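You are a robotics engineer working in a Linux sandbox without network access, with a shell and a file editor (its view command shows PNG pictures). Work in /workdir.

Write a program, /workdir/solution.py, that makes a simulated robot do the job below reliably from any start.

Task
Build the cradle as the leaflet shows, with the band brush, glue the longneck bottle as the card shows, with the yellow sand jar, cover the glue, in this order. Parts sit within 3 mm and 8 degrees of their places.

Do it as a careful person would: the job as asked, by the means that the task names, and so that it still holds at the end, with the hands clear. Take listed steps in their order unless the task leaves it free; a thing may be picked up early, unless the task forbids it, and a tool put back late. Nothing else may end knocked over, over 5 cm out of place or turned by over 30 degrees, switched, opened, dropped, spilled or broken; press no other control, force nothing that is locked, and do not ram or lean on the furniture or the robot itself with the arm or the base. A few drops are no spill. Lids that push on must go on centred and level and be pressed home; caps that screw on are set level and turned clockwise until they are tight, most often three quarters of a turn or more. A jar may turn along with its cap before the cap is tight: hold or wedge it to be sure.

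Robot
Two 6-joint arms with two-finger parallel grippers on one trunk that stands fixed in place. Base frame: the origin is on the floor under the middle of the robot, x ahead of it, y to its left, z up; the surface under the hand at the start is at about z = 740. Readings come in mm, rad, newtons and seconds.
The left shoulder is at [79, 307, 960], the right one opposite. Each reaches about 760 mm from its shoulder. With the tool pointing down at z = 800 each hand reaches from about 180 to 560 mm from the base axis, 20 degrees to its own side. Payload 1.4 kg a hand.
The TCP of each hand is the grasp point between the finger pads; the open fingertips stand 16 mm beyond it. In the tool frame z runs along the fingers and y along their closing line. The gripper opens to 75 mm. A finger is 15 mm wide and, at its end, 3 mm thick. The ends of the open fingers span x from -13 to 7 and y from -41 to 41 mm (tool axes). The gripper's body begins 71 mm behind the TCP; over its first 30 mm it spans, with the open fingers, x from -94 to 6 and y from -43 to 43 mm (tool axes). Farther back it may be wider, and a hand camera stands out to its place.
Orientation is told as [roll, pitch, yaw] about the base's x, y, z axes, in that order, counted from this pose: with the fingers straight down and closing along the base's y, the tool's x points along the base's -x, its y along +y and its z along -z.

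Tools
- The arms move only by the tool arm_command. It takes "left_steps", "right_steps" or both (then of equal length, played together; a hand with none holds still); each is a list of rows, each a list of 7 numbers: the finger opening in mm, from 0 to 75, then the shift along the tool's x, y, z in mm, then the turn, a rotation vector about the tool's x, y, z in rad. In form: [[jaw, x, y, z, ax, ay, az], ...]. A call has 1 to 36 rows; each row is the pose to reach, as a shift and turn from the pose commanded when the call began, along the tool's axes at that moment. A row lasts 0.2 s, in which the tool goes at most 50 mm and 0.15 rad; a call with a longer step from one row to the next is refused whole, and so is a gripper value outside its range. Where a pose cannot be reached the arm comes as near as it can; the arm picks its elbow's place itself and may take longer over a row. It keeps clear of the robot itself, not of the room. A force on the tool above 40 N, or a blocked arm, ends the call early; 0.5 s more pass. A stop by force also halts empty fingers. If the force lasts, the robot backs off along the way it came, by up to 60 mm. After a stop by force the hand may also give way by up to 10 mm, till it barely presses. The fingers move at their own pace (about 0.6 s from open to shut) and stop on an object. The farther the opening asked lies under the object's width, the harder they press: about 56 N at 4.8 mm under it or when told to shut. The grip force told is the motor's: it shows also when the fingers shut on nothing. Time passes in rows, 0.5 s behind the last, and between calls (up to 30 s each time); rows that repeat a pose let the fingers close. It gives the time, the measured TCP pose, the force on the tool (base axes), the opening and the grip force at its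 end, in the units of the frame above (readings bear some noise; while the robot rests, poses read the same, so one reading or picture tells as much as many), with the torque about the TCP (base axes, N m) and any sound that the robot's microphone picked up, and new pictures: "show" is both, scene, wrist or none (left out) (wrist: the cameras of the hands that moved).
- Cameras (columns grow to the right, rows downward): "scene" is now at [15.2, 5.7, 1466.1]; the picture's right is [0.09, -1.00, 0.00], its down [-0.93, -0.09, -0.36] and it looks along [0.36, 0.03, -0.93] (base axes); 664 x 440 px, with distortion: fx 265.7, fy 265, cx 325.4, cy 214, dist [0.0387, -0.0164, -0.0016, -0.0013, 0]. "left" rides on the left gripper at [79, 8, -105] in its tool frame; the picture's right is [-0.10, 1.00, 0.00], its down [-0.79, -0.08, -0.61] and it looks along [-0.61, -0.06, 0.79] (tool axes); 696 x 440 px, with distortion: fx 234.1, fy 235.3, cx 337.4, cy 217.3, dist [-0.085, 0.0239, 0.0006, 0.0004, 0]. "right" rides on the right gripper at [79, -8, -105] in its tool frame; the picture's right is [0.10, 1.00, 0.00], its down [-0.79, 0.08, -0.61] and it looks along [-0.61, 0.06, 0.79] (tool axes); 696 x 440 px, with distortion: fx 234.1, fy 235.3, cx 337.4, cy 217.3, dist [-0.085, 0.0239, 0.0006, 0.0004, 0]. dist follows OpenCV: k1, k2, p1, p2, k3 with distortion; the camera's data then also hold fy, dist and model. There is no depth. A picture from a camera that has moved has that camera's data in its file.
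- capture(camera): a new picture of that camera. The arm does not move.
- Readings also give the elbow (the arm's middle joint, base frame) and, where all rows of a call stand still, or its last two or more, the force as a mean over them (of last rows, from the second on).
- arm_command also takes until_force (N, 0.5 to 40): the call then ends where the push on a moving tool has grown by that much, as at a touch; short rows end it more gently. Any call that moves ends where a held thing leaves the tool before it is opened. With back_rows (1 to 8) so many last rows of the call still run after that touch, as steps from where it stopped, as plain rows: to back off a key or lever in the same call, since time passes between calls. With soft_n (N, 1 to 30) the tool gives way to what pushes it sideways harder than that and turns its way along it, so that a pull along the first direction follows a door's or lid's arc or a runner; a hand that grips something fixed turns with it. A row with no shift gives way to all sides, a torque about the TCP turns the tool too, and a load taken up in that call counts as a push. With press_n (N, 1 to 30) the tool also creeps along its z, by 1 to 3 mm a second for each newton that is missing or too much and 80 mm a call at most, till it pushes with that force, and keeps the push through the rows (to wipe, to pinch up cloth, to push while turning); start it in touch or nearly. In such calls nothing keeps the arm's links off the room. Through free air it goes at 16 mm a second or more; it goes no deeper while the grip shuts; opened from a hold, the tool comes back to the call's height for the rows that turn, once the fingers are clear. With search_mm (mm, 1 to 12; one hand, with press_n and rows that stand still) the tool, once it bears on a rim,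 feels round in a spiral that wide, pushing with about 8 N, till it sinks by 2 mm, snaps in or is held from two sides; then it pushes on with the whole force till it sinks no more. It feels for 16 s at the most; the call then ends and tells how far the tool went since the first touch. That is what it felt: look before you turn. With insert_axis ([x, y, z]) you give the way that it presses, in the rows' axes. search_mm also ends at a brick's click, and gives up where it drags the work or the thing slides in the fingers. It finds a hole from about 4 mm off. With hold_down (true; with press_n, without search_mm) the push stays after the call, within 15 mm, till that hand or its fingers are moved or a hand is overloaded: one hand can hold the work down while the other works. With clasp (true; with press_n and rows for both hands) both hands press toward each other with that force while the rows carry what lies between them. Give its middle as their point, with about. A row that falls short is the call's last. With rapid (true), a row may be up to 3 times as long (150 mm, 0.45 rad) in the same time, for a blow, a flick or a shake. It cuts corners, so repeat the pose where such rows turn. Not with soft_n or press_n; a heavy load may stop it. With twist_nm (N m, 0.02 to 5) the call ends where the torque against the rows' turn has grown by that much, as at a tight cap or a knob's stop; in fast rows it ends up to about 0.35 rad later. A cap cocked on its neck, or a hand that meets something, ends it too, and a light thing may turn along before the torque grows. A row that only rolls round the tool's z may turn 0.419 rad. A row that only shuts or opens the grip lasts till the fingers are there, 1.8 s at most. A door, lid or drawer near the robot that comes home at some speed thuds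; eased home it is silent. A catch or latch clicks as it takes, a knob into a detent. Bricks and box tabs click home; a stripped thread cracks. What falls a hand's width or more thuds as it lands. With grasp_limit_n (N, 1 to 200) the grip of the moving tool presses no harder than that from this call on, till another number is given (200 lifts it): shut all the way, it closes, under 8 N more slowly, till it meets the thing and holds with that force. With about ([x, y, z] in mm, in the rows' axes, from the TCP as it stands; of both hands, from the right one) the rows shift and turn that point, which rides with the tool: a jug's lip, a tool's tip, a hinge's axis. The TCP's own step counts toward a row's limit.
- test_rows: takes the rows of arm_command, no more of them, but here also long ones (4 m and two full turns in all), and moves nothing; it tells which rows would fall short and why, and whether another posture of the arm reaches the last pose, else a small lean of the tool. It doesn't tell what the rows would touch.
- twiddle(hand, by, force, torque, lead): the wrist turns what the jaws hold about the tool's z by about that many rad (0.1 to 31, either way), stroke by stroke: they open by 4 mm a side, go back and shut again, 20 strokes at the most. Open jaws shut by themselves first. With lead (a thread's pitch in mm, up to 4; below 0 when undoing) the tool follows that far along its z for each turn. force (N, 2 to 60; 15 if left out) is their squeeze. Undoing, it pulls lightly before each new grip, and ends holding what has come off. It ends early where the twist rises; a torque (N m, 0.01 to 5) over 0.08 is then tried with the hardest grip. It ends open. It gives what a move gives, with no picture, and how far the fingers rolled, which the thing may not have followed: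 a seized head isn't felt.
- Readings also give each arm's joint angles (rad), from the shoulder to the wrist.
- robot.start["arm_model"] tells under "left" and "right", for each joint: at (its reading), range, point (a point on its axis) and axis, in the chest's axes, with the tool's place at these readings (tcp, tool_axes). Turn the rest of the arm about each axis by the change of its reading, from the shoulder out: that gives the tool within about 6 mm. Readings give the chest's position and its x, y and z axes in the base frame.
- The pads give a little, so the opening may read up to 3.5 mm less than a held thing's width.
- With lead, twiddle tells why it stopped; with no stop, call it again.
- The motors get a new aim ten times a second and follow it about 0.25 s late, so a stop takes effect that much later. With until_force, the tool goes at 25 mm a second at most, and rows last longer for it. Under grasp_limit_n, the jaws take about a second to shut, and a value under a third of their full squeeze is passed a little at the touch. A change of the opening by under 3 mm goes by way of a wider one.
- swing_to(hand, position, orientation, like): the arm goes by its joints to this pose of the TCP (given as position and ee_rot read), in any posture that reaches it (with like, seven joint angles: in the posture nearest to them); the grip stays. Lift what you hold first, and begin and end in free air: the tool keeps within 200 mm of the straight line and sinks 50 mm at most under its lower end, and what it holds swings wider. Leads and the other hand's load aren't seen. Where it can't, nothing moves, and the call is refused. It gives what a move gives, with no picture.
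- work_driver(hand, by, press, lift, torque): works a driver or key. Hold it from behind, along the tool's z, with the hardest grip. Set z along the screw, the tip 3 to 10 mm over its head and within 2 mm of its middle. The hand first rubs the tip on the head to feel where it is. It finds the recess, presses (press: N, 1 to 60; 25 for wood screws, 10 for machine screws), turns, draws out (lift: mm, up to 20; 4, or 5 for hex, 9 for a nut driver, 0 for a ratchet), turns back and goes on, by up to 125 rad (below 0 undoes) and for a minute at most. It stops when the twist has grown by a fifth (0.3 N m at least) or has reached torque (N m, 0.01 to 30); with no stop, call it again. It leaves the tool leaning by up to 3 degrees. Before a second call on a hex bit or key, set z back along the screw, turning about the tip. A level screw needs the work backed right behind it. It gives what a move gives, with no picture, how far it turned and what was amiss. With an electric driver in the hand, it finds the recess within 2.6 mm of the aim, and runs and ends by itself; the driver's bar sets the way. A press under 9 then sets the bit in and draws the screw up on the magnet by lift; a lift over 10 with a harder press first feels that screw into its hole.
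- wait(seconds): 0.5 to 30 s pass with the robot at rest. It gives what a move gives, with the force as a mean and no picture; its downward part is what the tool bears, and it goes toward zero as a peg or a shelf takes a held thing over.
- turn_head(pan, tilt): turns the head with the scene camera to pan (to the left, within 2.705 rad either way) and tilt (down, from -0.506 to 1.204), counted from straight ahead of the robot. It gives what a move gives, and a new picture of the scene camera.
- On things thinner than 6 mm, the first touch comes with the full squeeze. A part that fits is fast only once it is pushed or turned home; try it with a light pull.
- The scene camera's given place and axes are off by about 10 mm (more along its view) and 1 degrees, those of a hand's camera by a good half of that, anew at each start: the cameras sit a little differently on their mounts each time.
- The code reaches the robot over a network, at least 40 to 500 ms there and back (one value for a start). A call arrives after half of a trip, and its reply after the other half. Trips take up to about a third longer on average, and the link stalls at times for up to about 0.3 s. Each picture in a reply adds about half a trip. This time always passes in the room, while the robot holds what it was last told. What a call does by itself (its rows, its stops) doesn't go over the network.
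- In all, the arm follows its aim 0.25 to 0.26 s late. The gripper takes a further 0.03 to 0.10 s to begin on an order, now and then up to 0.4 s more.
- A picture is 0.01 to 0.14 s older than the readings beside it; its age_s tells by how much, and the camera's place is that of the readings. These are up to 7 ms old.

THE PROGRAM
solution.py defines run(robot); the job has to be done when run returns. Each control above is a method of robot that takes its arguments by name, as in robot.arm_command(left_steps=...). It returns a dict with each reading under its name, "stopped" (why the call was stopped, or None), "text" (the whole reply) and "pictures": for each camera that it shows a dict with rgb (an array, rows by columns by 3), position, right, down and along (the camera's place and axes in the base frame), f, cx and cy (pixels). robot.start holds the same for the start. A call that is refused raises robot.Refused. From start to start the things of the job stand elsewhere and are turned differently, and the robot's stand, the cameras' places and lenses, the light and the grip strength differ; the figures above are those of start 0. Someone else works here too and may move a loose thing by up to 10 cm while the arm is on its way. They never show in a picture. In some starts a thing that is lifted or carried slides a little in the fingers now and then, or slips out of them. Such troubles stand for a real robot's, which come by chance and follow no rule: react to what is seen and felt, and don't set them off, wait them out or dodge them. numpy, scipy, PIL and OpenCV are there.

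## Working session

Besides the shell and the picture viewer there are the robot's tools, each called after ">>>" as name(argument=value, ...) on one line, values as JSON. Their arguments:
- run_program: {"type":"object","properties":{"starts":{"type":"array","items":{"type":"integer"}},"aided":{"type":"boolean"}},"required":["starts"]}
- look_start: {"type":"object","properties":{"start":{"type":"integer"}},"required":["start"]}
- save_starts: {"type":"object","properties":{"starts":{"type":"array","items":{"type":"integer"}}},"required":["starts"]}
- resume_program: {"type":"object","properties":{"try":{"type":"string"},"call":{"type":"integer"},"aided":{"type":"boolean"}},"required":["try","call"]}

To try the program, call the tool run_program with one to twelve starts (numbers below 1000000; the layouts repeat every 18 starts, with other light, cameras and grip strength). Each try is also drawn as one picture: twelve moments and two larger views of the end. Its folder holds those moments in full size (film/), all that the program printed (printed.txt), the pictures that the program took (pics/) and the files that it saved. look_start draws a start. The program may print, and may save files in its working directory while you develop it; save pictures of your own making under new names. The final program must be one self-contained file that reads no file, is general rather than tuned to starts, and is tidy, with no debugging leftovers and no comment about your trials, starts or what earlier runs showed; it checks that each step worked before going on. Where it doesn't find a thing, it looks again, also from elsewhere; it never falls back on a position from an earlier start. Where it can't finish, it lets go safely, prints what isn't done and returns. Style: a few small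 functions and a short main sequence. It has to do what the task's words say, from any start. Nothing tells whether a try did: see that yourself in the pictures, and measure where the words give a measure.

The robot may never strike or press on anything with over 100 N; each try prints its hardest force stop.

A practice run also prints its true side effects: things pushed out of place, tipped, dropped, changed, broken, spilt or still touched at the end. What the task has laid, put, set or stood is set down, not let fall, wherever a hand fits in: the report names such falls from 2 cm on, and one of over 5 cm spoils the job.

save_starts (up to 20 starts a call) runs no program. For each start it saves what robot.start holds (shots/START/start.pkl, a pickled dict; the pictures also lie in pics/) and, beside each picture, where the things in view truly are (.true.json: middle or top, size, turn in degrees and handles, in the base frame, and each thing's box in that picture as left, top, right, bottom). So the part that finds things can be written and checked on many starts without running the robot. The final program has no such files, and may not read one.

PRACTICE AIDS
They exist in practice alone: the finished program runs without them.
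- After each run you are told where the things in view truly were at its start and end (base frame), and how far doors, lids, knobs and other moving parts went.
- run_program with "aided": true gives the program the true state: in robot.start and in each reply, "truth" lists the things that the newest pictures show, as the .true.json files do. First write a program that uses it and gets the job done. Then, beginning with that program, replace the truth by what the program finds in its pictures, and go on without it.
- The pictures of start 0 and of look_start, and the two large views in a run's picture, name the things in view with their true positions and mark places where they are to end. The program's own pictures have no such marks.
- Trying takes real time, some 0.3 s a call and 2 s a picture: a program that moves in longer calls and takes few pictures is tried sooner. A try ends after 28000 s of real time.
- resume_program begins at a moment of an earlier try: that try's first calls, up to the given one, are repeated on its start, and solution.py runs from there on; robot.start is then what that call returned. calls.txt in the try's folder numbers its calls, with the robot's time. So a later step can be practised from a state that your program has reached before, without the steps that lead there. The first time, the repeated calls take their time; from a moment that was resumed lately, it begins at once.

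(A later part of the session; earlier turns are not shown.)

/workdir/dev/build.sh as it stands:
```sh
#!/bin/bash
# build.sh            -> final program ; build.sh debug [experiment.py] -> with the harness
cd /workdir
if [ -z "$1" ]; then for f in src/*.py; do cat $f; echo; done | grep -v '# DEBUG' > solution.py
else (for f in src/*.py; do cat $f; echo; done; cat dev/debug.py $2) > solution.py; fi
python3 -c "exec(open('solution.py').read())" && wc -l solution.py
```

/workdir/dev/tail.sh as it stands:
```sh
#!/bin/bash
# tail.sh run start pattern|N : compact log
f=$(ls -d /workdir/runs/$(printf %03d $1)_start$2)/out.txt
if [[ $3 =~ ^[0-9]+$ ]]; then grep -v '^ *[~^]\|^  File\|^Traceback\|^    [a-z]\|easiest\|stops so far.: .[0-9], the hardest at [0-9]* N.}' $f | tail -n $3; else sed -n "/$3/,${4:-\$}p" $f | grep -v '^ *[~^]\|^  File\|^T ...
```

```bash
cd /workdir; cat src/b_shapes.py; cat dev/lib.py dev/necks.py dev/debug.py; ls; ls runs 2>/dev/null | tail -3
```

```text
# ---------------------------------------------------------------- the things of the job

ALONG_X = ry(90)
SLOTS = [(-136.6, 0, 9.6, 32.5), (-117.6, 0, 9.6, 70.6), (-24.6, 0, 9.6, 70.6),
         (42.1, 0, 63.2, 105.5), (42.1, 62.1, 74.7, 5.3), (89.1, 0, 9.6, 48.5)]
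BED = sum((mark(oblong(x - dx / 2, x + dx / 2, y - dy / 2, y + dy / 2, 0)) for x, y, dx, dy in SLOTS),
          block(-150, 150, -72, 72, -16, 0))
CHEEK = plate([(34.5, 0), (34.5, 10.8), (44.9, 10.8), (44.9, 39.1), (41.8, 41.7), (29.9, 41.7), (27.5, 37.5),
               (27.5, 26.6), (20.4, 26.6), (20.4, 32.3), (18.8, 35.6), (10, 28.8)], 8.7)
FORK = plate([(23.7, 0), (23.7, 11), (29.8, 11), (29.8, 65.4), (27.2, 69), (17.7, 69), (13.8, 55.9), (6.3, 48.4)], 8.7)
STOP = (plate([(15.5, 0), (15.5, 11), (23.7, 11), (23.7, 73.8), (13.9, 85.7)], 8.7)
        + lathe([(-6, 14.9), (6, 14.9)], shift(z=63.7) @ ALONG_X))
GUARD = plate([(37.1, 0), (37.1, 88.3), (29.2, 95.9)], 4.7)
ROLLER = lathe([(-41, 10), (-40, 11), (40, 11), (41, 10)], ALONG_X) + lathe([(-54.4, 2.5), (54.4, 2.5)], ALONG_X)
PAN = loft([[(26 * np.sign(np.cos(q)) + radius * np.cos(q + a), 47 * np.sign(np.sin(q)) + radius * np.sin(q + a), z)
             for q in np.arange(45, 360, 90) * DEG for a in np.arange(-45, 46, 30) * DEG]
            for z, radius in ((0, 5), (22, 5), (2, 3.5))]).hollow(1, 1)
BOTTLE = (lathe([(0, 27.5), (4, 30.2), (118, 30.2), (128, 27.8), (142, 20.7)], ALONG_X, 80)
          + lathe([(142, 20.7), (152, 18), (162, 17), (184.7, 15.2)], ALONG_X, 179)
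          + lathe([(151, 18.4), (153, 18)], ALONG_X)
          + lathe([(184.7, 15.1), (208, 13.2)], ALONG_X) + lathe([(208, 13.1), (227.5, 13.1)], ALONG_X))
CRANK = (lathe([(0, 7.5), (2, 9), (14.2, 9)], ALONG_X) + lathe([(14.2, 11.8), (40.7, 11.8)], ALONG_X)
         + block(40.7, 48.3, -8.9, 36, -7.1, 7.1) + lathe([(48.3, 6.8), (72.2, 6.8), (73.7, 5.3)], shift(y=27.2) @ ALONG_X))
BRUSH = (lathe([(-91.5, 2), (-88, 3.6), (-82, 4.7), (-77, 4.3), (-73.3, 3)], ALONG_X) + lathe([(-73.3, 2.9), (-51.5, 3.3)], ALONG_X)
         + lathe([(-51.5, 3.4), (-35, 3.8), (-10, 3.8), (20, 3.5), (70, 2.5), (91, 1.8)], ALONG_X))
GLUE_JAR = (lathe([(0, 30), (5, 32.4), (45, 32), (62, 33.4), (72, 33.4), (78, 30), (81, 24.3)], crease=80)
            + lathe([(81, 24.3), (93.6, 24.3)]).unmarked().see_through() + mark(circle(83, 22.3)))
SAND_JAR = lathe([(0, 21), (3, 22.8), (62, 22.8), (68, 21.5), (77.3, 21.6)], crease=70) + mark(circle(77.3, 19.4))


def tray(half_depth):
    return (block(-130, 130, -half_depth, half_depth, 0, 10.5).see_through().hollow(4.3, 6)
            + block(-130, 130, half_depth - 5.3, half_depth, 6, 42)
            + mark(oblong(-125.7, 125.7, 4.3 - half_depth, half_depth - 4.3, 10.5)))


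def sign(half_width, height, lean):
    """A sheet that leans back from its foot on the y axis, with the room behind it."""
    depth = height * np.tan(lean * DEG)
    wedge = loft([[(0, y, 0), (depth, y, height), (depth + 25, y, 0)] for y in (-half_width, half_width)])
    steps = [block(share * depth, depth + 25, -half_width, half_width, 0, (share + 0.1) * height).boxes for share in np.arange(10) / 10]
    face = wedge.edges[:, :2, 0].max(1) < depth + 1
    return Solid(wedge.edges[face], wedge.sharp[face], wedge.triangles, steps)


# Sections of a finger: z, its back and front in x, its inner and outer face in y.
FINGER = np.array([(-60, -66, 8.9, 2.3, 23.4), (-49.5, -64.5, 5.9, 3.4, 23.1), (-12.2, -30.3, 5.7, 1, 7.6),
                   (1.5, -18.2, 5.6, 0.2, 5.2), (15.4, -5.7, 5.4, 0.2, 2.8)])


def finger_rings(sections, opening, side):
    half = 0.504 * opening
    return np.array([[(back, half + inner, z), (front, half + inner, z), (front, half + outer, z),
                      (back, half + inner + 1.5, z)][::side] for z, back, front, inner, outer in sections]) * (1, side, 1)


def gripper(opening):
    return sum((loft(finger_rings(FINGER, opening, side), 179) for side in (1, -1)),
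               block(-94, 8, -60, 60, -200, -58).unmarked())

import sys; sys.path.insert(0,'/workdir/dev')
from view import *
import json
exec(''.join(open(f).read()+'\n' for f in sorted(glob.glob('/workdir/src/*.py'))))
np.set_printoptions(suppress=True,precision=1,linewidth=200)
def fitpic(r,i,s=1,crop=None): return prep(cv2.imread(f'{rundir(r)}/fit{i:03d}.jpg')[:,:,::-1],s/2,False,crop and [2*c for c in crop],i)
def snappic(r,n,s=1,crop=None): return prep(cv2.imread(f'{rundir(r)}/{n}.png')[:,:,::-1],s,False,crop,n)
def rawpic(r,n,cam):
    calls=[x['n'] for x in load(r) if x['args'].get('show') or x['call'] in('turn_head','capture')]
    nums=sorted({int(os.path.basename(f).split('_')[0]) for f in glob.glob(rundir(r)+'/pics/*.png')})
    n=nums[len(nums)-len(calls)+calls.index(n)]
    d=json.load(open(f'{rundir(r)}/pics/{n:03d}_{cam}.json')); d['rgb']=cv2.imread(f'{rundir(r)}/pics/{n:03d}_{cam}.png')[:,:,::-1]; return d

def fitdata(r,i):
    F=pickle.load(open(rundir(r)+'/fits.pkl','rb'))[i]; d=rawpic(r,F['cam'][1],F['cam'][0]); return F,d,dict(F['poses'])
def unwrap(r,i,s=3):
    "rows: crank roll at which this line is on top (0..360), columns: length 140..195"
    F,d,P=fitdata(r,i); xs=np.arange(140,195,1/s); th=np.arange(0,360,1.)*DEG; X,T=np.meshgrid(xs,th); R=np.interp(X,(142,152,162,184.7,208),(20.7,18,17,15.2,13.2))
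    N=np.stack([0*T,np.sin(T),np.cos(T)],-1); V=inv(F['camera'])@P['bottle']; Q=apply(V,N*R[...,None]+X[...,None]*[1,0,0]); c=-(unit(Q)*(N@V[:3,:3].T)).sum(2)
    uv=proj(d,Q).astype(np.float32); return cv2.remap(np.ascontiguousarray(d['rgb'][:,:,::-1]),uv[...,0],uv[...,1],cv2.INTER_CUBIC),c
def coat(r,L):
    U=[unwrap(r,i) for i in L]; k=np.argmax([c.mean(1) for _,c in U],0); im=np.array([U[j][0][n]*(U[j][1][n].mean()>.3) for n,j in enumerate(k)],np.uint8)
    for t in range(0,360,30): cv2.putText(im,str(t),(0,t+8),0,.3,(0,255,255))
    return im
import re
def lines(r): return open(rundir(r)+'/out.txt').read().split('\n')
def bestfit(r,name,k=0):
    "fit number of the best candidate before the k-th spot line of this thing"
    L=lines(r); i=[n for n,l in enumerate(L) if l.startswith('   spot '+name)][k]; c=[]
    for j in range(i-1,0,-1):
        if not L[j].startswith(('   agreement','  fit')): break
        if L[j].startswith('   agreement'): c.append((float(L[j].split(name)[1].split()[0]),int(re.match(r'  fit(\d+)',L[j-1])[1]),L[j]))
    print(r,max(c)); return max(c)[1]
def around(r,i,name,half=70,s=2,raw=False):
    F,d,P=fitdata(r,i); c={'glue jar':(0,0,50),'crank':(37,12,0),'bottle':(200,0,0),'cheek':(0,0,15)}.get(name,(0,0,10))
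    Q=[apply(inv(F['camera'])@p,c) for n,p in F['poses'] if n==name]; u,v=np.array(d['rgb'].shape[1::-1])-proj(d,min(Q,key=norm))
    u=int(np.clip(u,half,696-half)); v=int(np.clip(v,half,440-half)); crop=[u-half,v-half,u+half,v+half]
    return prep(d['rgb'],s,True,crop,i) if raw else fitpic(r,i,s,crop)
"python3 dev/necks.py run:start step cam [every]"
exec(open('/workdir/dev/lib.py').read())
def neck(r,i,half=36,s=3):
    F,d,P=fitdata(r,i); q=apply(inv(F['camera'])@P['bottle'],(169,0,0)); u,v=np.array(d['rgb'].shape[1::-1])-proj(d,q); half=int(34*d['f']/q[2])
    u=int(np.clip(u,half,696-half)); v=int(np.clip(v,half,440-half))
    return prep(d['rgb'],95/half,True,[u-half,v-half,u+half,v+half],int(roll_of(inv(P['bed'])@P['crank'])))[:190,:190]
def fits_of(r,step,cam,what):
    L=lines(r); FS=pickle.load(open(rundir(r)+'/fits.pkl','rb')); on=False; o={}
    for l in L:
        if l.startswith('====='): on=any(s in l for s in step.split(','))
        m=re.match(r'  fit(\d+) \[.*?\] '+what,l)
        if on and m and FS[int(m[1])]['cam'] and FS[int(m[1])]['cam'][0]==cam: o[FS[int(m[1])]['cam'][1]]=int(m[1])
    return list(o.values())
if __name__=='__main__':
    ims=[]
    for r in sys.argv[1].split(','):
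        I=fits_of(r,sys.argv[2],sys.argv[3],{'left':'crank','right':'sand jar'}[sys.argv[3]]); print(I); ims+=[neck(r,i) for i in I]
    sheet(ims,int(sys.argv[4]))

# ======================================================= DEBUG
import pickle, os, time, sys, traceback
np.set_printoptions(suppress=True, linewidth=200, precision=2)
FITS={}; LOG=[]; NFIT=[0]; TRUTH={}
NAMES={'bed':'cradle bed','cheek':'roller cheek','roller':'rubber roller','end stop':'end stop','fork':'neck fork','pan':'catch pan','guard':'sand guard','bottle':'longneck bottle','crank':'crank cork','brush':'band brush','sand jar':'yellow sand jar','glue jar':'glue jar','parts tray':'cradle parts tray','bottle tray':'bottle and brush tray'}
CENTRE={'bed':(0,0,-8),'cheek':(0,0,21),'roller':(0,0,0),'end stop':(0,0,43),'fork':(0,0,34.5),'pan':(0,0,11),'guard':(0,0,48),'bottle':(114,0,0),'crank':(37,12,0),'brush':(0,0,0),'sand jar':(0,0,39),'glue jar':(0,0,47),'parts tray':(0,0,21),'bottle tray':(0,0,21)}
class Spy:
    def __init__(s,robot): s._r=robot; s.start=robot.start; s.Refused=robot.Refused; s.n=0; s.t=robot.start.get('time_s',0); s.keep(robot.start,'start',{}); globals()['SPY']=s
    def keep(s,r,name,k):
        s.t=r.get('time_s',s.t)
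        if r.get('truth'): TRUTH['now']=r['truth']
        LOG.append(dict({a:b for a,b in r.items() if a!='pictures'},call=name,args=k,n=s.n))
        extra={a:b for a,b in r.items() if not a.startswith(('left_','right_','chest','head','left joints','right joints')) and a not in('time_s','text','pictures','truth') and b}
        if extra and name!='start': print(f'   [{s.n} t={s.t:.0f}]',name,extra)
    def __getattr__(s,name):
        f=getattr(s._r,name)
        def g(**k):
            if time.time()-T0>CAPS['wall']: print('Not done: wall time'); raise Abort()
            s.n+=1; r=f(**k); s.keep(r,name,k); return r
        return g
def truth_error(thing):
    if thing.name not in NAMES: return ''
    c=apply(thing.pose,CENTRE[thing.name]); T=[np.array(t['centre'])-c for t in TRUTH.get('now',[]) if t['name']==NAMES[thing.name]]
    return min(T,key=norm).round(1) if T else ''
def draw(pic,name,label=''):
    s=2; im=cv2.resize(np.ascontiguousarray(pic.rgb[:,:,::-1]),None,fx=s,fy=s,interpolation=cv2.INTER_CUBIC)
    if getattr(pic,'last',None):
        for p,g,c in zip(*pic.last[:3]): cv2.circle(im,tuple(np.int32(((p+.5)*s-.5)*8)),7,(0,255,0) if c>.3 and abs(g)<1 else (255,0,255),-1,cv2.LINE_AA,3)
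    if pic.camera.name=='camera': im=np.ascontiguousarray(im[::-1,::-1])
    cv2.imwrite(name,im,[cv2.IMWRITE_JPEG_QUALITY,88])
_fit=Picture.fit
def fit(self,*things,**k):
    t=time.process_time(); self.last=None; rel=inv(self.camera.pose)@things[0].pose
    r=_fit(self,*things,**k); NFIT[0]+=1
    d=to_step(inv(rel)@inv(self.camera.pose)@things[0].pose); d[3:]/=DEG
    print(f'  fit{NFIT[0]} [{SPY.n} t={SPY.t:.0f}]','+'.join(t.name for t in things[:2]),len(things),f'{self.last[3]:.2f}' if self.last else None,'' if r else 'FAIL','moved',d.round(1),'truth',truth_error(things[0]))
    FITS[NFIT[0]]=dict(call=SPY.n,cam=getattr(self,'who',None),camera=self.camera.pose,poses=[(f.name,f.pose) for f in self.room.frames if isinstance(f,Thing)])
    draw(self,f'fit{NFIT[0]:03d}.jpg'); return r
Picture.fit=fit
_send=Arm.send
def send(self,aims,beside=None,**k):
    m0=self.motors.copy(); r=_send(self,aims,beside,**k)
    LOG[-1].update(hand=self.name,aims=np.array(aims),before=m0,motors=self.motors.copy(),wanted=getattr(self,'wanted',None),sense=getattr(self,'sense',None),held=self.held and self.held.name,tool=self.tool.pose,caller=[f.name for f in traceback.extract_stack()[-6:-1]])
    return r
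Arm.send=send
def rel(a,b):
    d=to_step(inv(a)@b); d[3:]/=DEG; return d.round(2)
def checkpoint(b,name):
    F=b.room.frames
    st=dict(cov=b.room.covariance,frames=[(f.name,f.local,F.index(f.parent) if f.parent else None,getattr(f,'lost',False)) for f in F],arms=[dict({k:getattr(a,k) for k in('aim','jaw','friction','haven','sweep')},readings=a.joints.readings,held=F.index(a.held) if a.held else None) for a in (b.left,b.right)],extra={k:v for k,v in b.__dict__.items() if isinstance(v,(np.ndarray,float,int)) or k in("glued","sanded")})
    pickle.dump(st,open(f'ck_{name}.pkl','wb'))
def restore(b,path):
    st=pickle.load(open(path,'rb')); F=b.room.frames; b.room.covariance=np.pad(st['cov'],(0,6*len(F)-len(st['cov']))); b.__dict__.update(st['extra'])
    b.fixtures.solid += block(-200, 2000, b.table_corners[1, 1], 2000, 0, 2000).unmarked()
    for f,(n,l,p,lost) in zip(F,st['frames']): assert f.name==n; f.local=l; f.parent=None if p is None else F[p]; f.lost=lost
    for a,s in zip((b.left,b.right),st['arms']): a.joints.readings=s.pop('readings'); h=s.pop('held'); a.held=None if h is None else F[h]; a.__dict__.update(s)
_run=globals().get('run')
def run(robot):
    so=sys.stdout
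    if not globals().get('FAKE'): sys.stdout=open('out.txt','w',buffering=1)
    print('threads',THREADS)
    try: (globals().get('experiment') or _run)(Spy(robot))
    except Abort: pass
    except Exception: traceback.print_exc(file=sys.stdout)
    finally: pickle.dump(FITS,open('fits.pkl','wb')); pickle.dump(LOG,open('log.pkl','wb')); print('END calls',SPY.n,'t',SPY.t,'cpu',round(time.process_time()),'wall',round((time.time()-T0)/60)); sys.stdout=so
def tr(*names): return [(t['name'][:9],t['centre'],t.get('yaw')) for t in TRUTH['now'] if any(n in t['name'] for n in names)]
def snap(arm,name):
    p=arm.look(); cv2.imwrite(name+'.png',p.rgb[::-1,::-1,::-1]); return p
_look=Arm.look
def look(self): p=_look(self); p.who=(self.name,SPY.n); return p
Arm.look=look
def truth_in_bed(b):
    T={t['name']:t for t in TRUTH.get('now',[])}; o=[]
    for n in ('longneck bottle','crank cork'):
        if n in T and 'cradle bed' in T: B=T['cradle bed']; o.append(((np.array(T[n]['centre'])-(*B['centre'][:2],809))@b.bed.pose[:3,:3]).round(1))
    return o
def view(b,y,r,d):
    R=b.right; bed=b.bed; R.jaw=20; sp=Space(R,opening=20)
    views=[(abs(dd-d)/20+abs(rr-r)/15+abs(wrapped(yy-y))/30,bed.pose@shift(44,0,53)@rz(yy)@ry(rr-90)@shift(z=dd)@ry(a)@DOWN@shift(*-EYE)) for yy in range(0,360,15) for rr in (30,40,50,60,70,80) for dd in (120,140,160,180,210) for a in (10,22)]
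    travel(R,easiest(views,sp.strain,'see')); print('eye',apply(inv(bed.pose),R.camera.place))

TROUBLES=[0,0]; CAPS=dict(step=4,total=9,wall=100*60); T0=time.time()
class Abort(Exception): pass
def troubled(b):
    print('   at',[f'{f.name}:{f.lineno}' for f in traceback.extract_tb(sys.exc_info()[2])[1:]],'call',SPY.n)
    TROUBLES[0]+=1; TROUBLES[1]+=1
    if TROUBLES[0]>=CAPS['step'] or TROUBLES[1]>=CAPS['total']: print('Not done: aborted'); raise Abort()
_persist=persist
def persist(b,step,*a):
    TROUBLES[0]=0; globals()['B']=b; print('=====',step.__name__,a[0].name if a else '',f'[{SPY.n} t={SPY.t:.0f}] cpu',round(time.process_time()),'wall',round((time.time()-T0)/60,1))
    if not globals().get('FAKE'): checkpoint(b,str(SPY.n))
    return _persist(b,step,*a)
def one_thread():
    import ctypes
    o=[{k:v for k,v in os.environ.items() if 'THREAD' in k}]
        L=ctypes.CDLL(path)
        for n in ('openblas_set_num_threads','openblas_set_num_threads64_','scipy_openblas_set_num_threads64_','scipy_openblas_set_num_threads'):
            if hasattr(L,n): o.append(getattr(L,n.replace('set_','get_'))()); getattr(L,n)(1)
    return o
try: THREADS=one_thread()
except Exception as e: THREADS=e
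dev
pics
runs
shots
solution.py
src
start0
tmp
032_start169
032_start170
032_start172
```

```bash
cd /workdir; dev/build.sh; wc solution.py; python3 dev/necks.py 32:156,32:158,32:161,32:164,32:169,32:170,32:172 pour_sand right 11 2>&1 | tail -8
```

```text
2102 solution.py
  2102  12431 100760 solution.py
[487, 488, 489, 492, 501, 505, 509, 513, 517, 521, 526, 530]
[458, 459, 460, 462, 464, 465, 466, 471, 478, 480, 482, 486, 490, 494, 498, 502, 506, 511]
[391, 392, 393, 398, 406, 408, 410, 416, 421, 425, 429, 433, 437, 441]
[547, 548, 549, 559, 566, 569, 572, 576, 583, 597, 604, 609, 613, 618]
[427, 428, 429, 434, 442, 444, 448, 452, 456, 460, 465, 470, 477]
[578, 579, 580, 585, 593, 598, 602, 607, 611, 615, 619, 624]
[463, 464, 465, 470, 477, 482, 486, 490, 495, 500, 504, 508]
```

View /workdir/tmp/v.png

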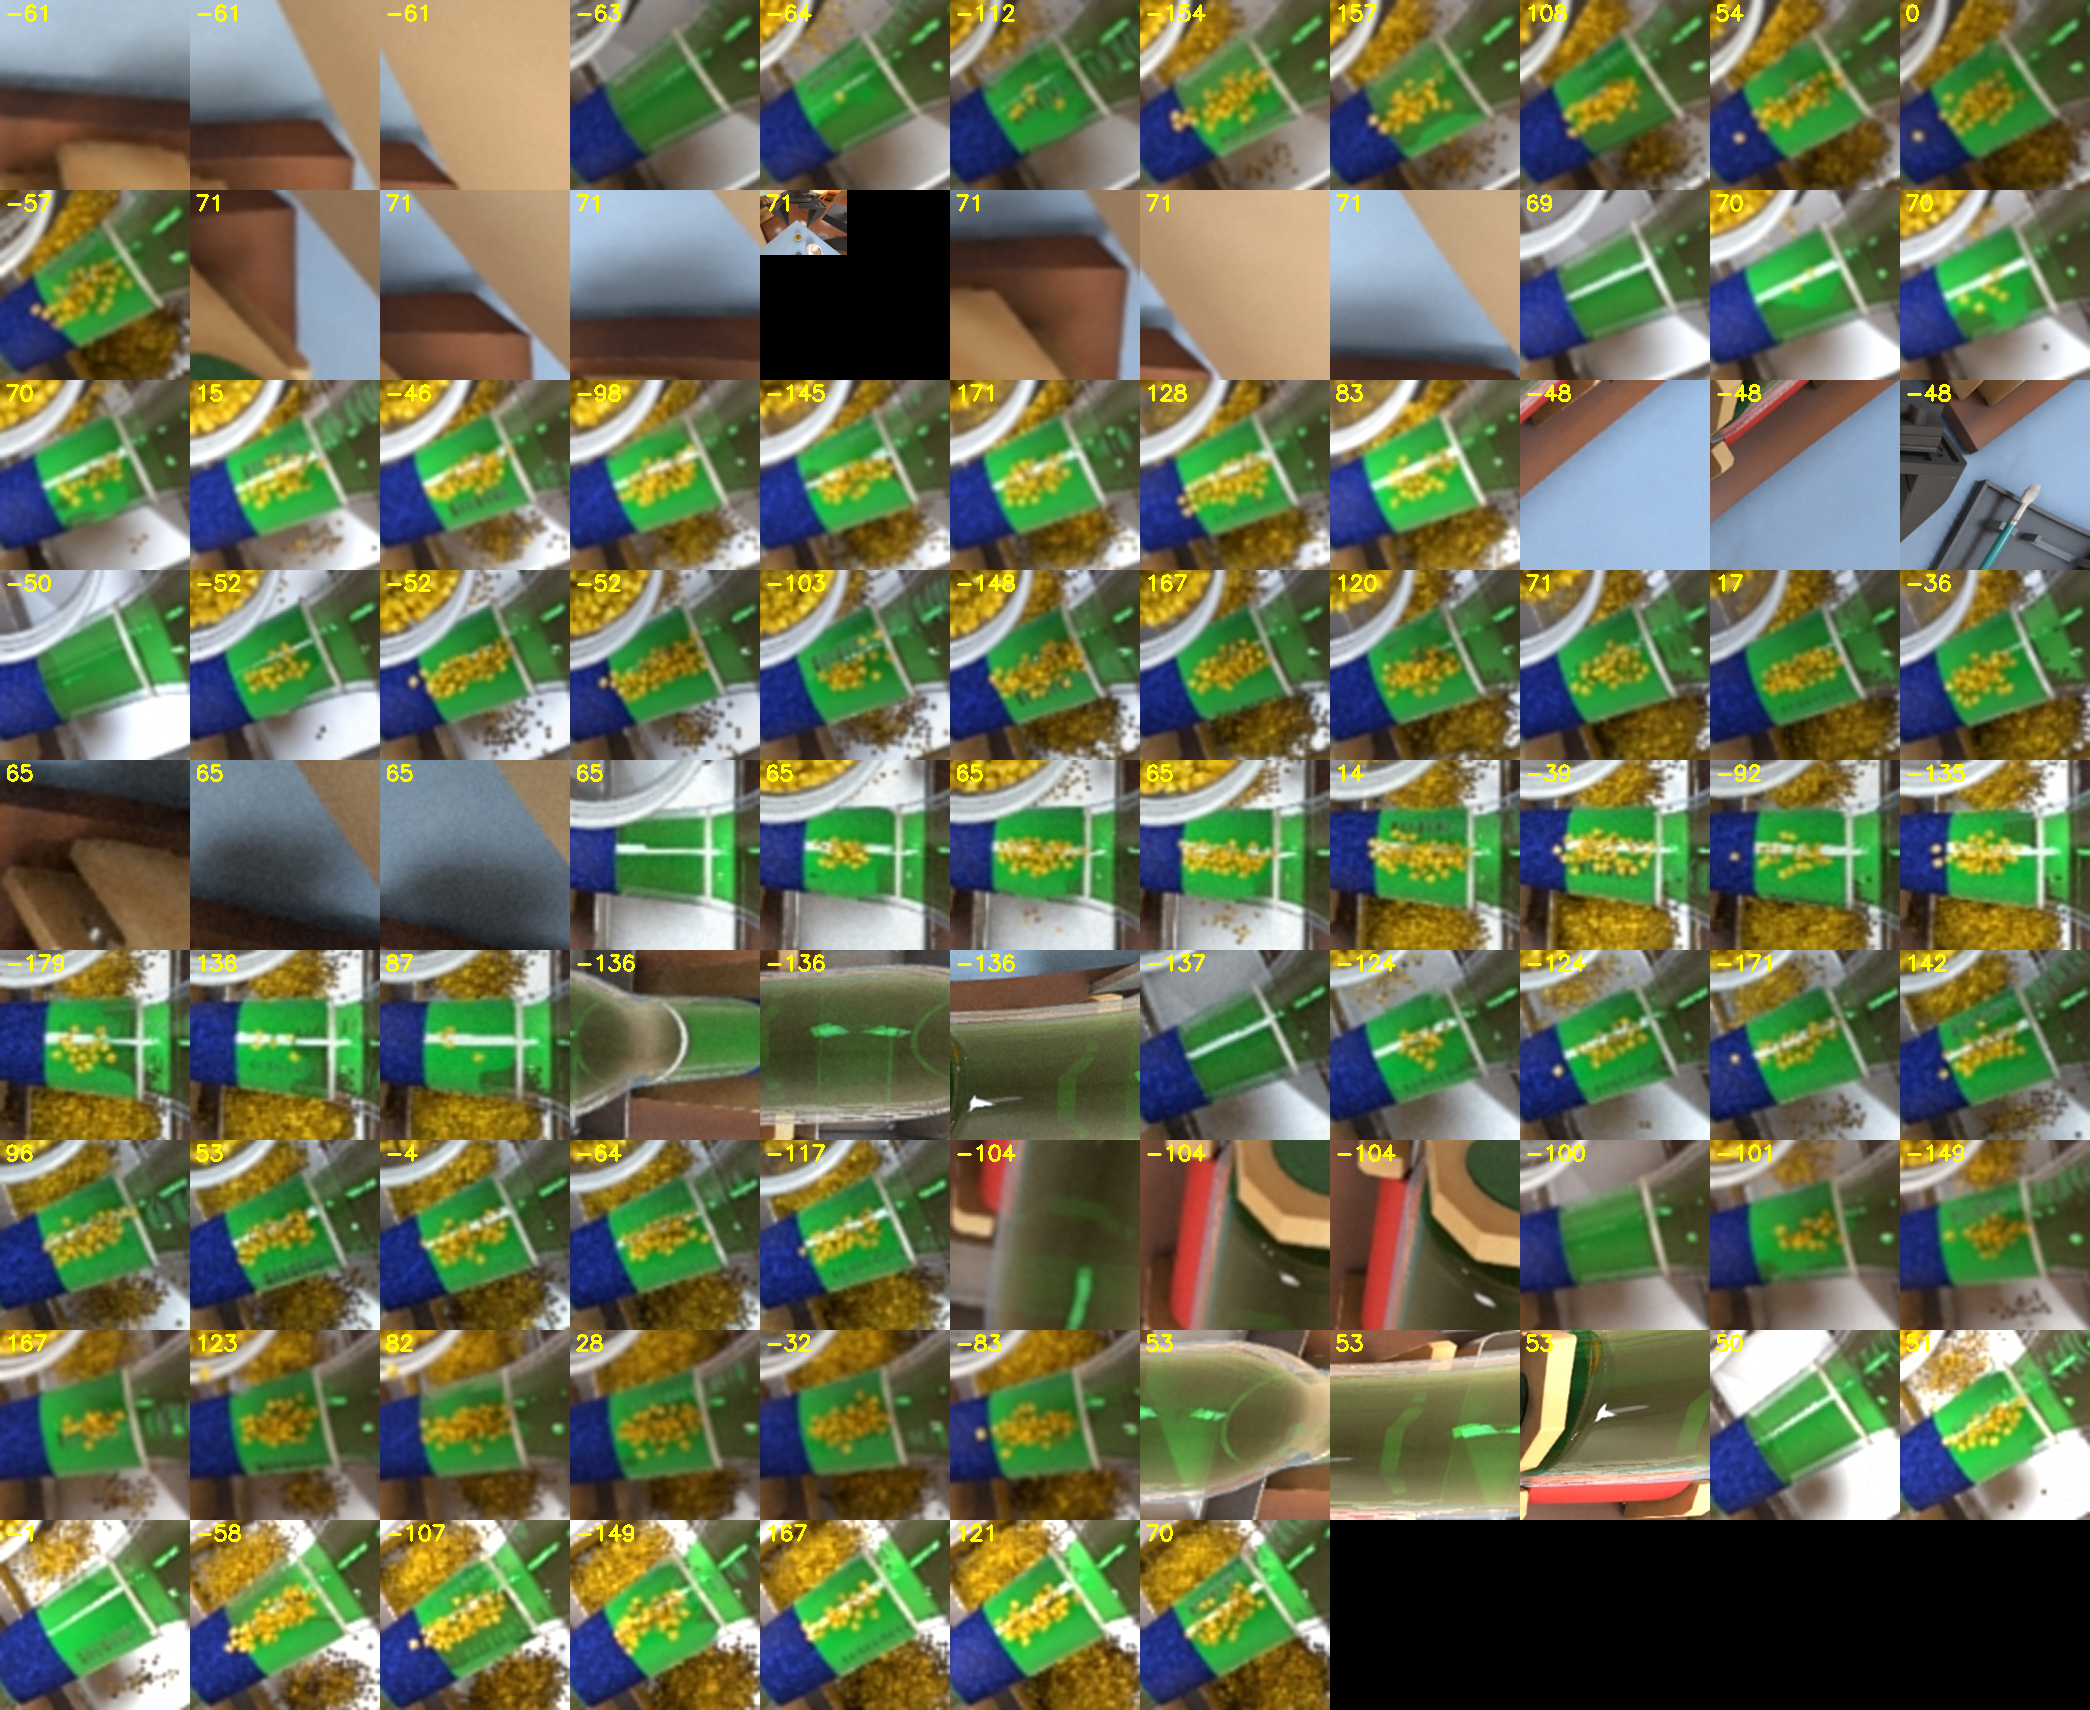

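```bash
cd /workdir; nproc; for d in runs/032_*; do echo $d $(tail -1 $d/out.txt) $(ls $d/pics/*.png | wc -l) $(grep -c Trouble $d/out.txt) $(grep '   way' $d/out.txt | tr -d '\n'); done; cat dev/before.sh; cat dev/trk.py; grep '=====' runs/032_start156/out.txt
```

```text
2
runs/032_start156 END calls 748 t 1742.9 cpu 132 wall 70 204 1 way (90, 290)
runs/032_start157 END calls 523 t 1225.2 cpu 109 wall 43 161 6
runs/032_start158 END calls 799 t 1721.2 cpu 162 wall 91 211 4 way (90, 280)
runs/032_start159 END calls 892 t 2106.9 cpu 199 wall 100 252 5
runs/032_start160 END calls 98 t 259.7 cpu 56 wall 7 33 4
runs/032_start161 END calls 683 t 1558.1 cpu 113 wall 83 186 2 way (90, 130)
runs/032_start164 END calls 763 t 1708.8 cpu 161 wall 72 210 3 way (105, 0)
runs/032_start165 END calls 671 t 1436.9 cpu 120 wall 68 183 4 way (-120, 50) way (-120, 50)
runs/032_start167 END calls 777 t 1583.4 cpu 122 wall 87 207 6 way (90, 90) way (90, 110)
runs/032_start169 END calls 718 t 1559.0 cpu 139 wall 78 193 2 way (90, 30)
runs/032_start170 END calls 846 t 1786.8 cpu 172 wall 95 227 5 way (90, 130)
runs/032_start172 END calls 766 t 1616.8 cpu 133 wall 70 208 2 way (90, 210)
#!/bin/bash
# before.sh run start call N : N lines before the trouble at that call
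/workdir/dev/tail.sh $1 $2 99999 | grep -B$4 "^ at .* call $3\$" | grep -v "^ at\|agreement" | cut -c1-${5:-125}
"trk.py run:start name from to : true place of a thing in the bed's axes, call by call"
exec(open('/workdir/dev/lib.py').read())
def track(r,name,a,b,seat=None):
    o=[]
    for x in load(r):
        if a<=x['n']<=b and x.get('truth'):
            B=[t for t in x['truth'] if t['name']=='cradle bed']; T=[t for t in x['truth'] if name in t['name']]
            if not B or not T or 'tool' not in x: continue
            P=inv(shift(*B[0]['centre'][:2],756)@rz(B[0]['yaw'])); t=max(T,key=lambda t:t['centre'][2]-norm(np.subtract(t['centre'],B[0]['centre']))/20)
            s=f"{x['caller'][-3]}/{x['caller'][-2]} {apply(P,t['centre']).round(1).tolist()} y{wrapped(2*(t['yaw']-B[0]['yaw']))/2:.0f}"
            if not o or o[-1].split(' ',2)[2]!=s.split(' ',1)[1]: o.append(f"{x['n']} "+s)
    return o
if __name__=='__main__':
    for a in sys.argv[1:]:
        r,name,i,j=a.split(','); print(r,' | '.join(track(r,name,int(i),int(j))))
===== survey  [0 t=0] cpu 1 wall 0.0
===== set_bed  [28 t=99] cpu 19 wall 3.5
===== set_part cheek [83 t=234] cpu 38 wall 6.8
===== set_part cheek [116 t=304] cpu 41 wall 8.1
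===== set_part roller [144 t=361] cpu 44 wall 9.0
===== set_part roller [211 t=515] cpu 60 wall 14.4
===== set_part pan [239 t=587] cpu 70 wall 15.7
===== set_part end stop [271 t=659] cpu 75 wall 16.9
===== set_part fork [302 t=726] cpu 78 wall 18.0
===== set_part guard [333 t=787] cpu 81 wall 19.1
===== set_part bottle [365 t=864] cpu 85 wall 20.4
===== set_crank  [394 t=926] cpu 90 wall 21.6
===== free_jar  [440 t=1015] cpu 100 wall 24.5
===== glue_band  [463 t=1070] cpu 106 wall 26.8
===== pour_sand  [620 t=1425] cpu 121 wall 47.1
===== finish  [727 t=1704] cpu 131 wall 68.2
```

```bash
cd /workdir; for x in "159 388" "164 281" "164 306" "170 260" "167 100" "172 294" "172 314"; do echo "--- $x"; dev/before.sh 32 $x 12 | grep -v '^  fit' | cut -c1-170; done
```

```text
--- 159 388
 fit291 [377] fork 1 0.79 [-0.1 -0.1 0.3 0.3 0.1 -0.1] T [1.2 1.9 -0.9]
 fit292 [377] fork 1 0.56 [-0.1 0.1 0 0 0 0 ] T [1.1 1.9 -0.9]
 trim [-0.88 0.03 1.82 0.11 -0.47 0.08]
 press 7 [-0.73 2.65 8.5 ] [-0.77 2.51 11.08 6.23 0.1 0.11]
 press 7 [-0.32 4.46 8.47] [-0.28 4.3 11.22 6.66 0.01 -0.1 ]
 press 5.5 [-0.44 1.5 12.36] [-0.44 1.5 12.36 7.38 0.12 0.04]
 press 5.5 [-0.23 -0.34 9.96] [-0.23 -0.34 9.96 7.14 0.06 -0.18]
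 press 5.5 [0.09 -3.66 9.63] [0.09 -3.66 9.63 6.18 0.01 -0.37]
 press 2 [1.11 -2.8 7.84] [1.11 -2.8 7.84 -0.15 -0.06 -0.17]
 press 2 [0.55 -2.32 7.89] [0.55 -2.32 7.89 -0.44 -0.11 -0.26]
 press 2 [1.15 -1.65 7.11] [1.15 -1.65 7.11 -0.34 -0.27 -0.19]
Trouble: the fork did not go home
--- 164 281
 fit254 [270] fork 1 0.61 [-0.2 0 1.6 -0.2 0.1 0.1] T [5.6 -5.1 -1.1]
 fit255 [270] fork 1 0.63 [-0.1 -0.3 -1.3 0.3 -0.1 0.1] T [5.7 -5.4 0 ]
 trim [-1.05 2.8 1.79 0.58 -0.2 -0.07]
 press 7 [-2.37 4.96 8.58] [-2.4 4.81 11.29 6.56 0.39 0.09]
 press 7 [-2.14 6.22 8.48] [-2.19 6.05 11.29 6.81 0.46 0.15]
 press 5.5 [0.28 0.4 11.81] [0.28 0.4 11.81 7.2 -0.08 0.06]
 press 5.5 [-0.54 0.07 11.68] [-0.54 0.07 11.68 7.11 0.15 0.09]
 press 5.5 [-0.79 -3.12 11.36] [-0.79 -3.12 11.36 6.45 0.28 0.04]
 press 2 [-1.01 -3.13 8.68] [-1.01 -3.13 8.68 -0.39 0.2 0.25]
 press 2 [-0.85 -3.2 7.86] [-0.85 -3.2 7.86 -0.46 0.26 0.09]
 press 2 [-1.08 -4.11 7.88] [-1.08 -4.11 7.88 -0.65 0.34 0.11]
Trouble: the fork did not go home
--- 164 306
 fit272 [295] fork 1 0.63 [0 0.4 1.5 -0.1 0 0.1] T [4.8 -5.8 -2.2]
 fit273 [295] fork 1 0.67 [-0.5 -0.4 -1.4 0.1 0.3 0.4] T [4.8 -6.2 -0.9]
 trim [0.28 0.67 0.44 0.22 0.19 0.01]
 press 7 [1.08 4 8.59] [1.07 3.85 11.34 6.65 -0.07 0.03]
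 press 7 [0.51 5.28 8.71] [0.47 5.1 11.58 6.94 -0.14 0.08]
 press 5.5 [0.01 0.49 12.31] [0.01 0.49 12.31 7.27 0.3 -0.02]
 press 5.5 [-0.04 -0.79 11.65] [-0.04 -0.79 11.65 7.04 -0.01 0.29]
 press 5.5 [-0.17 -4.01 10.54] [-0.17 -4.01 10.54 6.35 0.06 -0.05]
 press 2 [-1.93 -2.63 9.2 ] [-1.93 -2.63 9.2 -0.34 0.39 0.22]
 press 2 [-1.09 -2.86 8.37] [-1.09 -2.86 8.37 -0.45 0.39 -0.01]
 press 2 [-1.08 -3.45 8.39] [-1.08 -3.45 8.39 -0.57 0.4 0.12]
Trouble: the fork did not go home
--- 170 260
 fit181 [252] bed+cheek 5 0.74 [0 0.8 0.1 0 0 0.1] T [-0.4 0.6 0 ]
 fit182 [252] pan 1 0.60 [0 0.3 0 0.3 0 0.1] T [0.1 0.5 -0.6]
 fit183 [252] pan 1 0.77 [-0.2 0 0.2 -0.1 0 -0.1] T [0.2 0.6 -0.8]
 fit184 [252] pan 1 0.72 [-0.5 -1.6 -0.4 -1.2 1.4 0.2] T [-1.2 1.5 -0.3]
 fit185 [252] pan 1 0.61 [-0.4 0.3 0.6 0 0 -0.1] T [-0.8 1.7 -0.8]
 trim [-1.39 0.62 2.17 0.26 0.5 0.02]
 press 7 [-6.45 -4.21 5.43] [-6.3 -4.02 10.81 -2.64 5.52 -0.13]
 press 7.8 [0.24 1.25 6.84] [0.24 1.25 6.84 -2.41 4.81 -0.5 ]
 press 2 [0.93 2.5 4.8 ] [0.93 2.5 4.8 0.32 -0.04 -0.16]
 press 2 [0.85 3.01 4.28] [0.85 3.01 4.28 0.51 -0.18 -0.13]
 press 2 [2.19 4.44 4.51] [2.19 4.44 4.51 0.92 -0.54 0.05]
Trouble: the pan did not go home
--- 167 100
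 fit75 [92] bed+cheek 2 0.86 [0.4 -0.3 0.1 0 0 0 ] T [5.2 -1.6 0 ]
 fit76 [92] cheek 1 0.82 [-0.1 0 0 0 0.2 0 ] T [6.1 -1.9 -0.5]
 fit77 [92] cheek 1 0.61 [0 0.1 0 0 0 0 ] T [6.1 -1.8 -0.4]
 trim [0.27 0.19 0.95 0.13 0.35 -0.1 ]
 press 7 [1.77 4.32 5.77] [1.88 4.22 8.39 4.35 -0.14 -0.19]
 press 5.5 [1.35 2.73 7.62] [1.35 2.73 7.62 5.23 -0.16 -0.18]
 press 5.5 [0.99 0.43 7.46] [0.99 0.43 7.46 4.74 -0.16 -0.39]
 press 5.5 [0.52 -0.07 7.43] [0.52 -0.07 7.43 4.64 -0.04 -0.37]
 press 2 [2.2 1.76 10.02] [2.2 1.76 10.02 0.55 0.01 -0.07]
 press 2 [1.13 1.73 9.21] [1.13 1.73 9.21 0.47 -0.21 -0.11]
 press 2 [0.43 0.41 9.21] [0.43 0.41 9.21 0.2 -0.03 -0.26]
Trouble: the cheek did not go home
--- 172 294
 fit210 [285] bed+cheek 8 0.80 [-0.1 -0.4 -0.2 0 0 0 ] T [-1.8 1.3 0 ]
 fit211 [285] guard 1 0.90 [0 0 0 0 0 0.] T [-0.3 0.6 -1.1]
 fit212 [285] guard 1 0.65 [-0.1 -0.1 0.1 -0.1 0 0 ] T [-0.3 0.6 -1.2]
 trim [0.35 -0.03 2.45 -0.49 -0.04 -0.08]
 press 7 [-0.8 5 5.39] [-0.78 4.91 7.96 3.97 0.26 -0.02]
 press 5.5 [-0.22 -0.35 4.25] [-0.22 -0.35 4.25 3.96 0.13 -0.05]
 press 2 [-1.29 -2.17 -0.65] [-1.29 -2.17 -0.65 -0.2 0.36 -0.23]
 fit213 [294] bed+cheek 9 0.74 [0.3 -0.1 0.1 0 0 0 ] T [-1.8 1.3 0 ]
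 fit214 [294] bed+cheek 9 0.81 [-0.3 0.5 -0.3 0.1 0 0 ] T [-1.8 1.3 0 ]
 fit215 [294] guard 1 0.55 [0 -0.1 0.1 -1.1 0.4 -0.1] T [0.2 -0.8 -0.1]
 fit216 [294] guard 1 0.88 [-0.1 -0.2 1.6 0.9 2.5 0.2] T [-1.1 0.9 -1.6]
Trouble: the guard is not where it should be
--- 172 314
 spot guard 0.57 [398 110 757.] [0.5 6.7 -11.3]
 fit225 [304] bed+cheek 10 0.64 [-5.7 -1.3 -8.5 0 0.2 0.6] T [-1.4 1.2 0 ]
 fit226 [304] leaflet 1 0.99 [-0.3 -0.3 2.4 0 -0.4 0 ] T 
 fit227 [304] card 1 0.96 [-0.4 0 0.6 0 0.1 0 ] T 
 fit228 [306] guard 1 0.60 [3.8 -1.4 -1 0.5 -0.3 1.2] T [2.2 3.8 -10.1]
 fit229 [306] guard 1 0.61 [0 0.2 -0.3 0.5 0 0.2] T [2.1 3.6 -9.8]
 fit230 [306] guard 1 0.74 [9.3 0.7 2.1 -0.2 3 0.9] T [13 -1.3 -11.6]
 fit231 [306] guard 1 0.73 [9.3 0.6 3.3 -0.6 3 0.9] T [13.1 -1.1 -12.8]
 grip left guard 5 [0 0 72.] [0 0 -1.] [0 1 -0.]
 fit232 [308] guard 1 0.59 [2.9 -1 -8.5 1.1 0.3 0.1] T [13 -3.6 -3.1]
 fit233 [310] guard 1 0.23 FAIL [0 0 0 0 0 0.] T [14 -3.6 -3.1]
Trouble: the guard is not where it should be
```

```bash
cd /workdir; python3 dev/trk.py 32:159,fork,376,388 32:164,fork,269,281 32:164,fork,294,306 32:167,cheek,91,100 32:170,pan,251,260 32:172,guard,284,294; for d in runs/032_*; do awk '/^=====/{n=$3} /^   trim/{c=0} /^   press 7 /{c++; s=$0} /^   press [5-7]\./{if(c){printf "%s:%d ",substr(n,1,2),c; c=0}} /^   press/{p++} /^   sits|Trouble/{printf "(%d) ",p; p=0}' $d/out.txt; echo; done
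```

```text
32:159 376 look/look [90.9, -2.1, 43.0] y0 | 378 sink/trim [89.6, -1.8, 43.0] y0 | 381 sink/press [89.9, -0.4, 37.0] y0 | 382 sink/press [90.4, -1.3, 37.0] y0 | 383 sink/press [90.2, 0.9, 37.0] y0 | 384 sink/press [89.7, 1.8, 37.0] y0 | 385 sink/press [89.5, 4.0, 37.0] y-1 | 386 sink/press [89.9, -0.4, 35.0] y0 | 387 sink/press [89.9, -0.4, 34.0] y0
32:164 269 look/look [92.0, -1.0, 43.0] y1 | 270 look/look [92.0, -1.0, 44.0] y1 | 271 sink/trim [89.8, 1.0, 44.0] y1 | 272 sink/trim [91.3, -0.3, 44.0] y1 | 273 sink/trim [92.1, -2.4, 44.0] y1 | 274 sink/press [91.3, -0.3, 37.0] y1 | 275 sink/press [91.3, -1.8, 37.0] y1 | 276 sink/press [90.5, 3.2, 37.0] y1 | 277 sink/press [90.4, 4.6, 37.0] y1 | 278 sink/press [91.0, 6.7, 37.0] y1 | 279 sink/press [91.2, 2.5, 34.0] y1
32:164 294 look/look [89.2, -2.5, 44.0] y1 | 296 trim/slide [90.6, -1.1, 42.0] y1 | 299 sink/press [90.6, 0.3, 37.0] y1 | 300 sink/press [91.3, -0.3, 37.0] y1 | 301 sink/press [91.1, 3.9, 37.0] y1 | 302 sink/press [91.8, 4.6, 37.0] y1 | 303 sink/press [91.8, 6.0, 37.0] y1 | 304 sink/press [91.2, 2.5, 34.0] y1
32:167 91 look/look [-25.4, -2.4, 28.0] y1 | 93 sink/trim [-24.3, -4.0, 28.0] y1 | 94 sink/press [-24.3, -4.0, 19.0] y1 | 95 sink/press [-24.0, -2.6, 18.0] y1 | 97 sink/press [-23.8, -1.2, 18.0] y1 | 98 sink/press [-24.9, -3.2, 21.0] y1 | 99 sink/press [-24.3, -4.0, 21.0] y1
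32:170 251 look/look [41.8, -6.1, 22.0] y0 | 253 sink/trim [40.4, -5.7, 22.0] y0 | 254 sink/trim [38.1, -3.5, 22.0] y1 | 255 sink/trim [38.1, -3.5, 22.0] y0 | 256 sink/press [36.8, -3.1, 11.0] y0 | 257 sink/press [43.8, 0.7, 7.0] y0 | 258 sink/press [42.5, 1.1, 6.0] y0 | 260 sink/press [42.9, 0.2, 6.0] y0
32:172 284 look/look [44.0, 61.0, 57.0] y0 | 285 look/look [44.0, 61.0, 56.0] y0 | 286 sink/trim [43.1, 60.5, 56.0] y0 | 287 sink/press [43.5, 61.8, 46.0] y0 | 288 sink/press [38.1, 61.2, 42.0] y0 | 289 sink/press [41.2, 61.7, 38.0] y0 | 291 set_part/release [41.8, 58.6, 38.0] y0 | 292 let_go/slide [41.3, 59.5, 38.0] y0
ch:2 (6) ch:1 (3) (0) (0) (0) pa:1 (5) en:1 (4) fo:1 (3) gu:2 (6) (0) 
(0) ch:1 (3) ch:1 (3) (0) (0) (0) pa:1 (3) en:1 (3) fo:1 (3) gu:1 (4) (0) (0) (0) (0) (0) 
ch:1 (3) ch:1 (3) (0) (0) pa:1 (3) en:1 (3) fo:1 (3) gu:1 (3) (0) (0) (0) (0) (0) 
(0) ch:1 (3) ch:1 (3) (0) (0) (0) pa:1 (3) en:1 (3) fo:2 (8) fo:1 (3) gu:1 (4) (0) (0) (0) 
(0) (0) (0) (0) 
ch:1 (4) ch:1 (4) (0) (0) (0) pa:1 (3) en:1 (3) fo:1 (3) gu:1 (4) (0) (0) 
ch:1 (4) ch:1 (4) (0) (0) (0) pa:1 (5) en:2 (4) fo:2 (8) fo:2 (8) fo:1 (3) gu:2 (4) (0) 
ch:1 (3) ch:1 (3) (0) (0) pa:1 (5) en:1 (3) fo:1 (5) gu:1 (3) (0) (0) (0) (0) (0) 
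ch:1 (4) ch:1 (7) ch:1 (5) (0) (0) pa:1 (7) en:1 (4) fo:1 (3) gu:2 (8) (0) (0) (0) (0) (0) (0) 
ch:1 (4) ch:1 (3) (0) (0) (0) pa:1 (3) en:2 (4) fo:1 (3) gu:1 (4) (0) (0) 
ch:2 (4) ch:1 (3) (0) (0) (0) pa:1 (5) pa:1 (7) en:1 (3) fo:1 (3) gu:1 (3) (0) (0) (0) (0) 
ch:1 (4) ch:1 (3) (0) (0) pa:1 (5) en:1 (3) fo:1 (3) gu:1 (3) (0) gu:1 (5) (0) 
```

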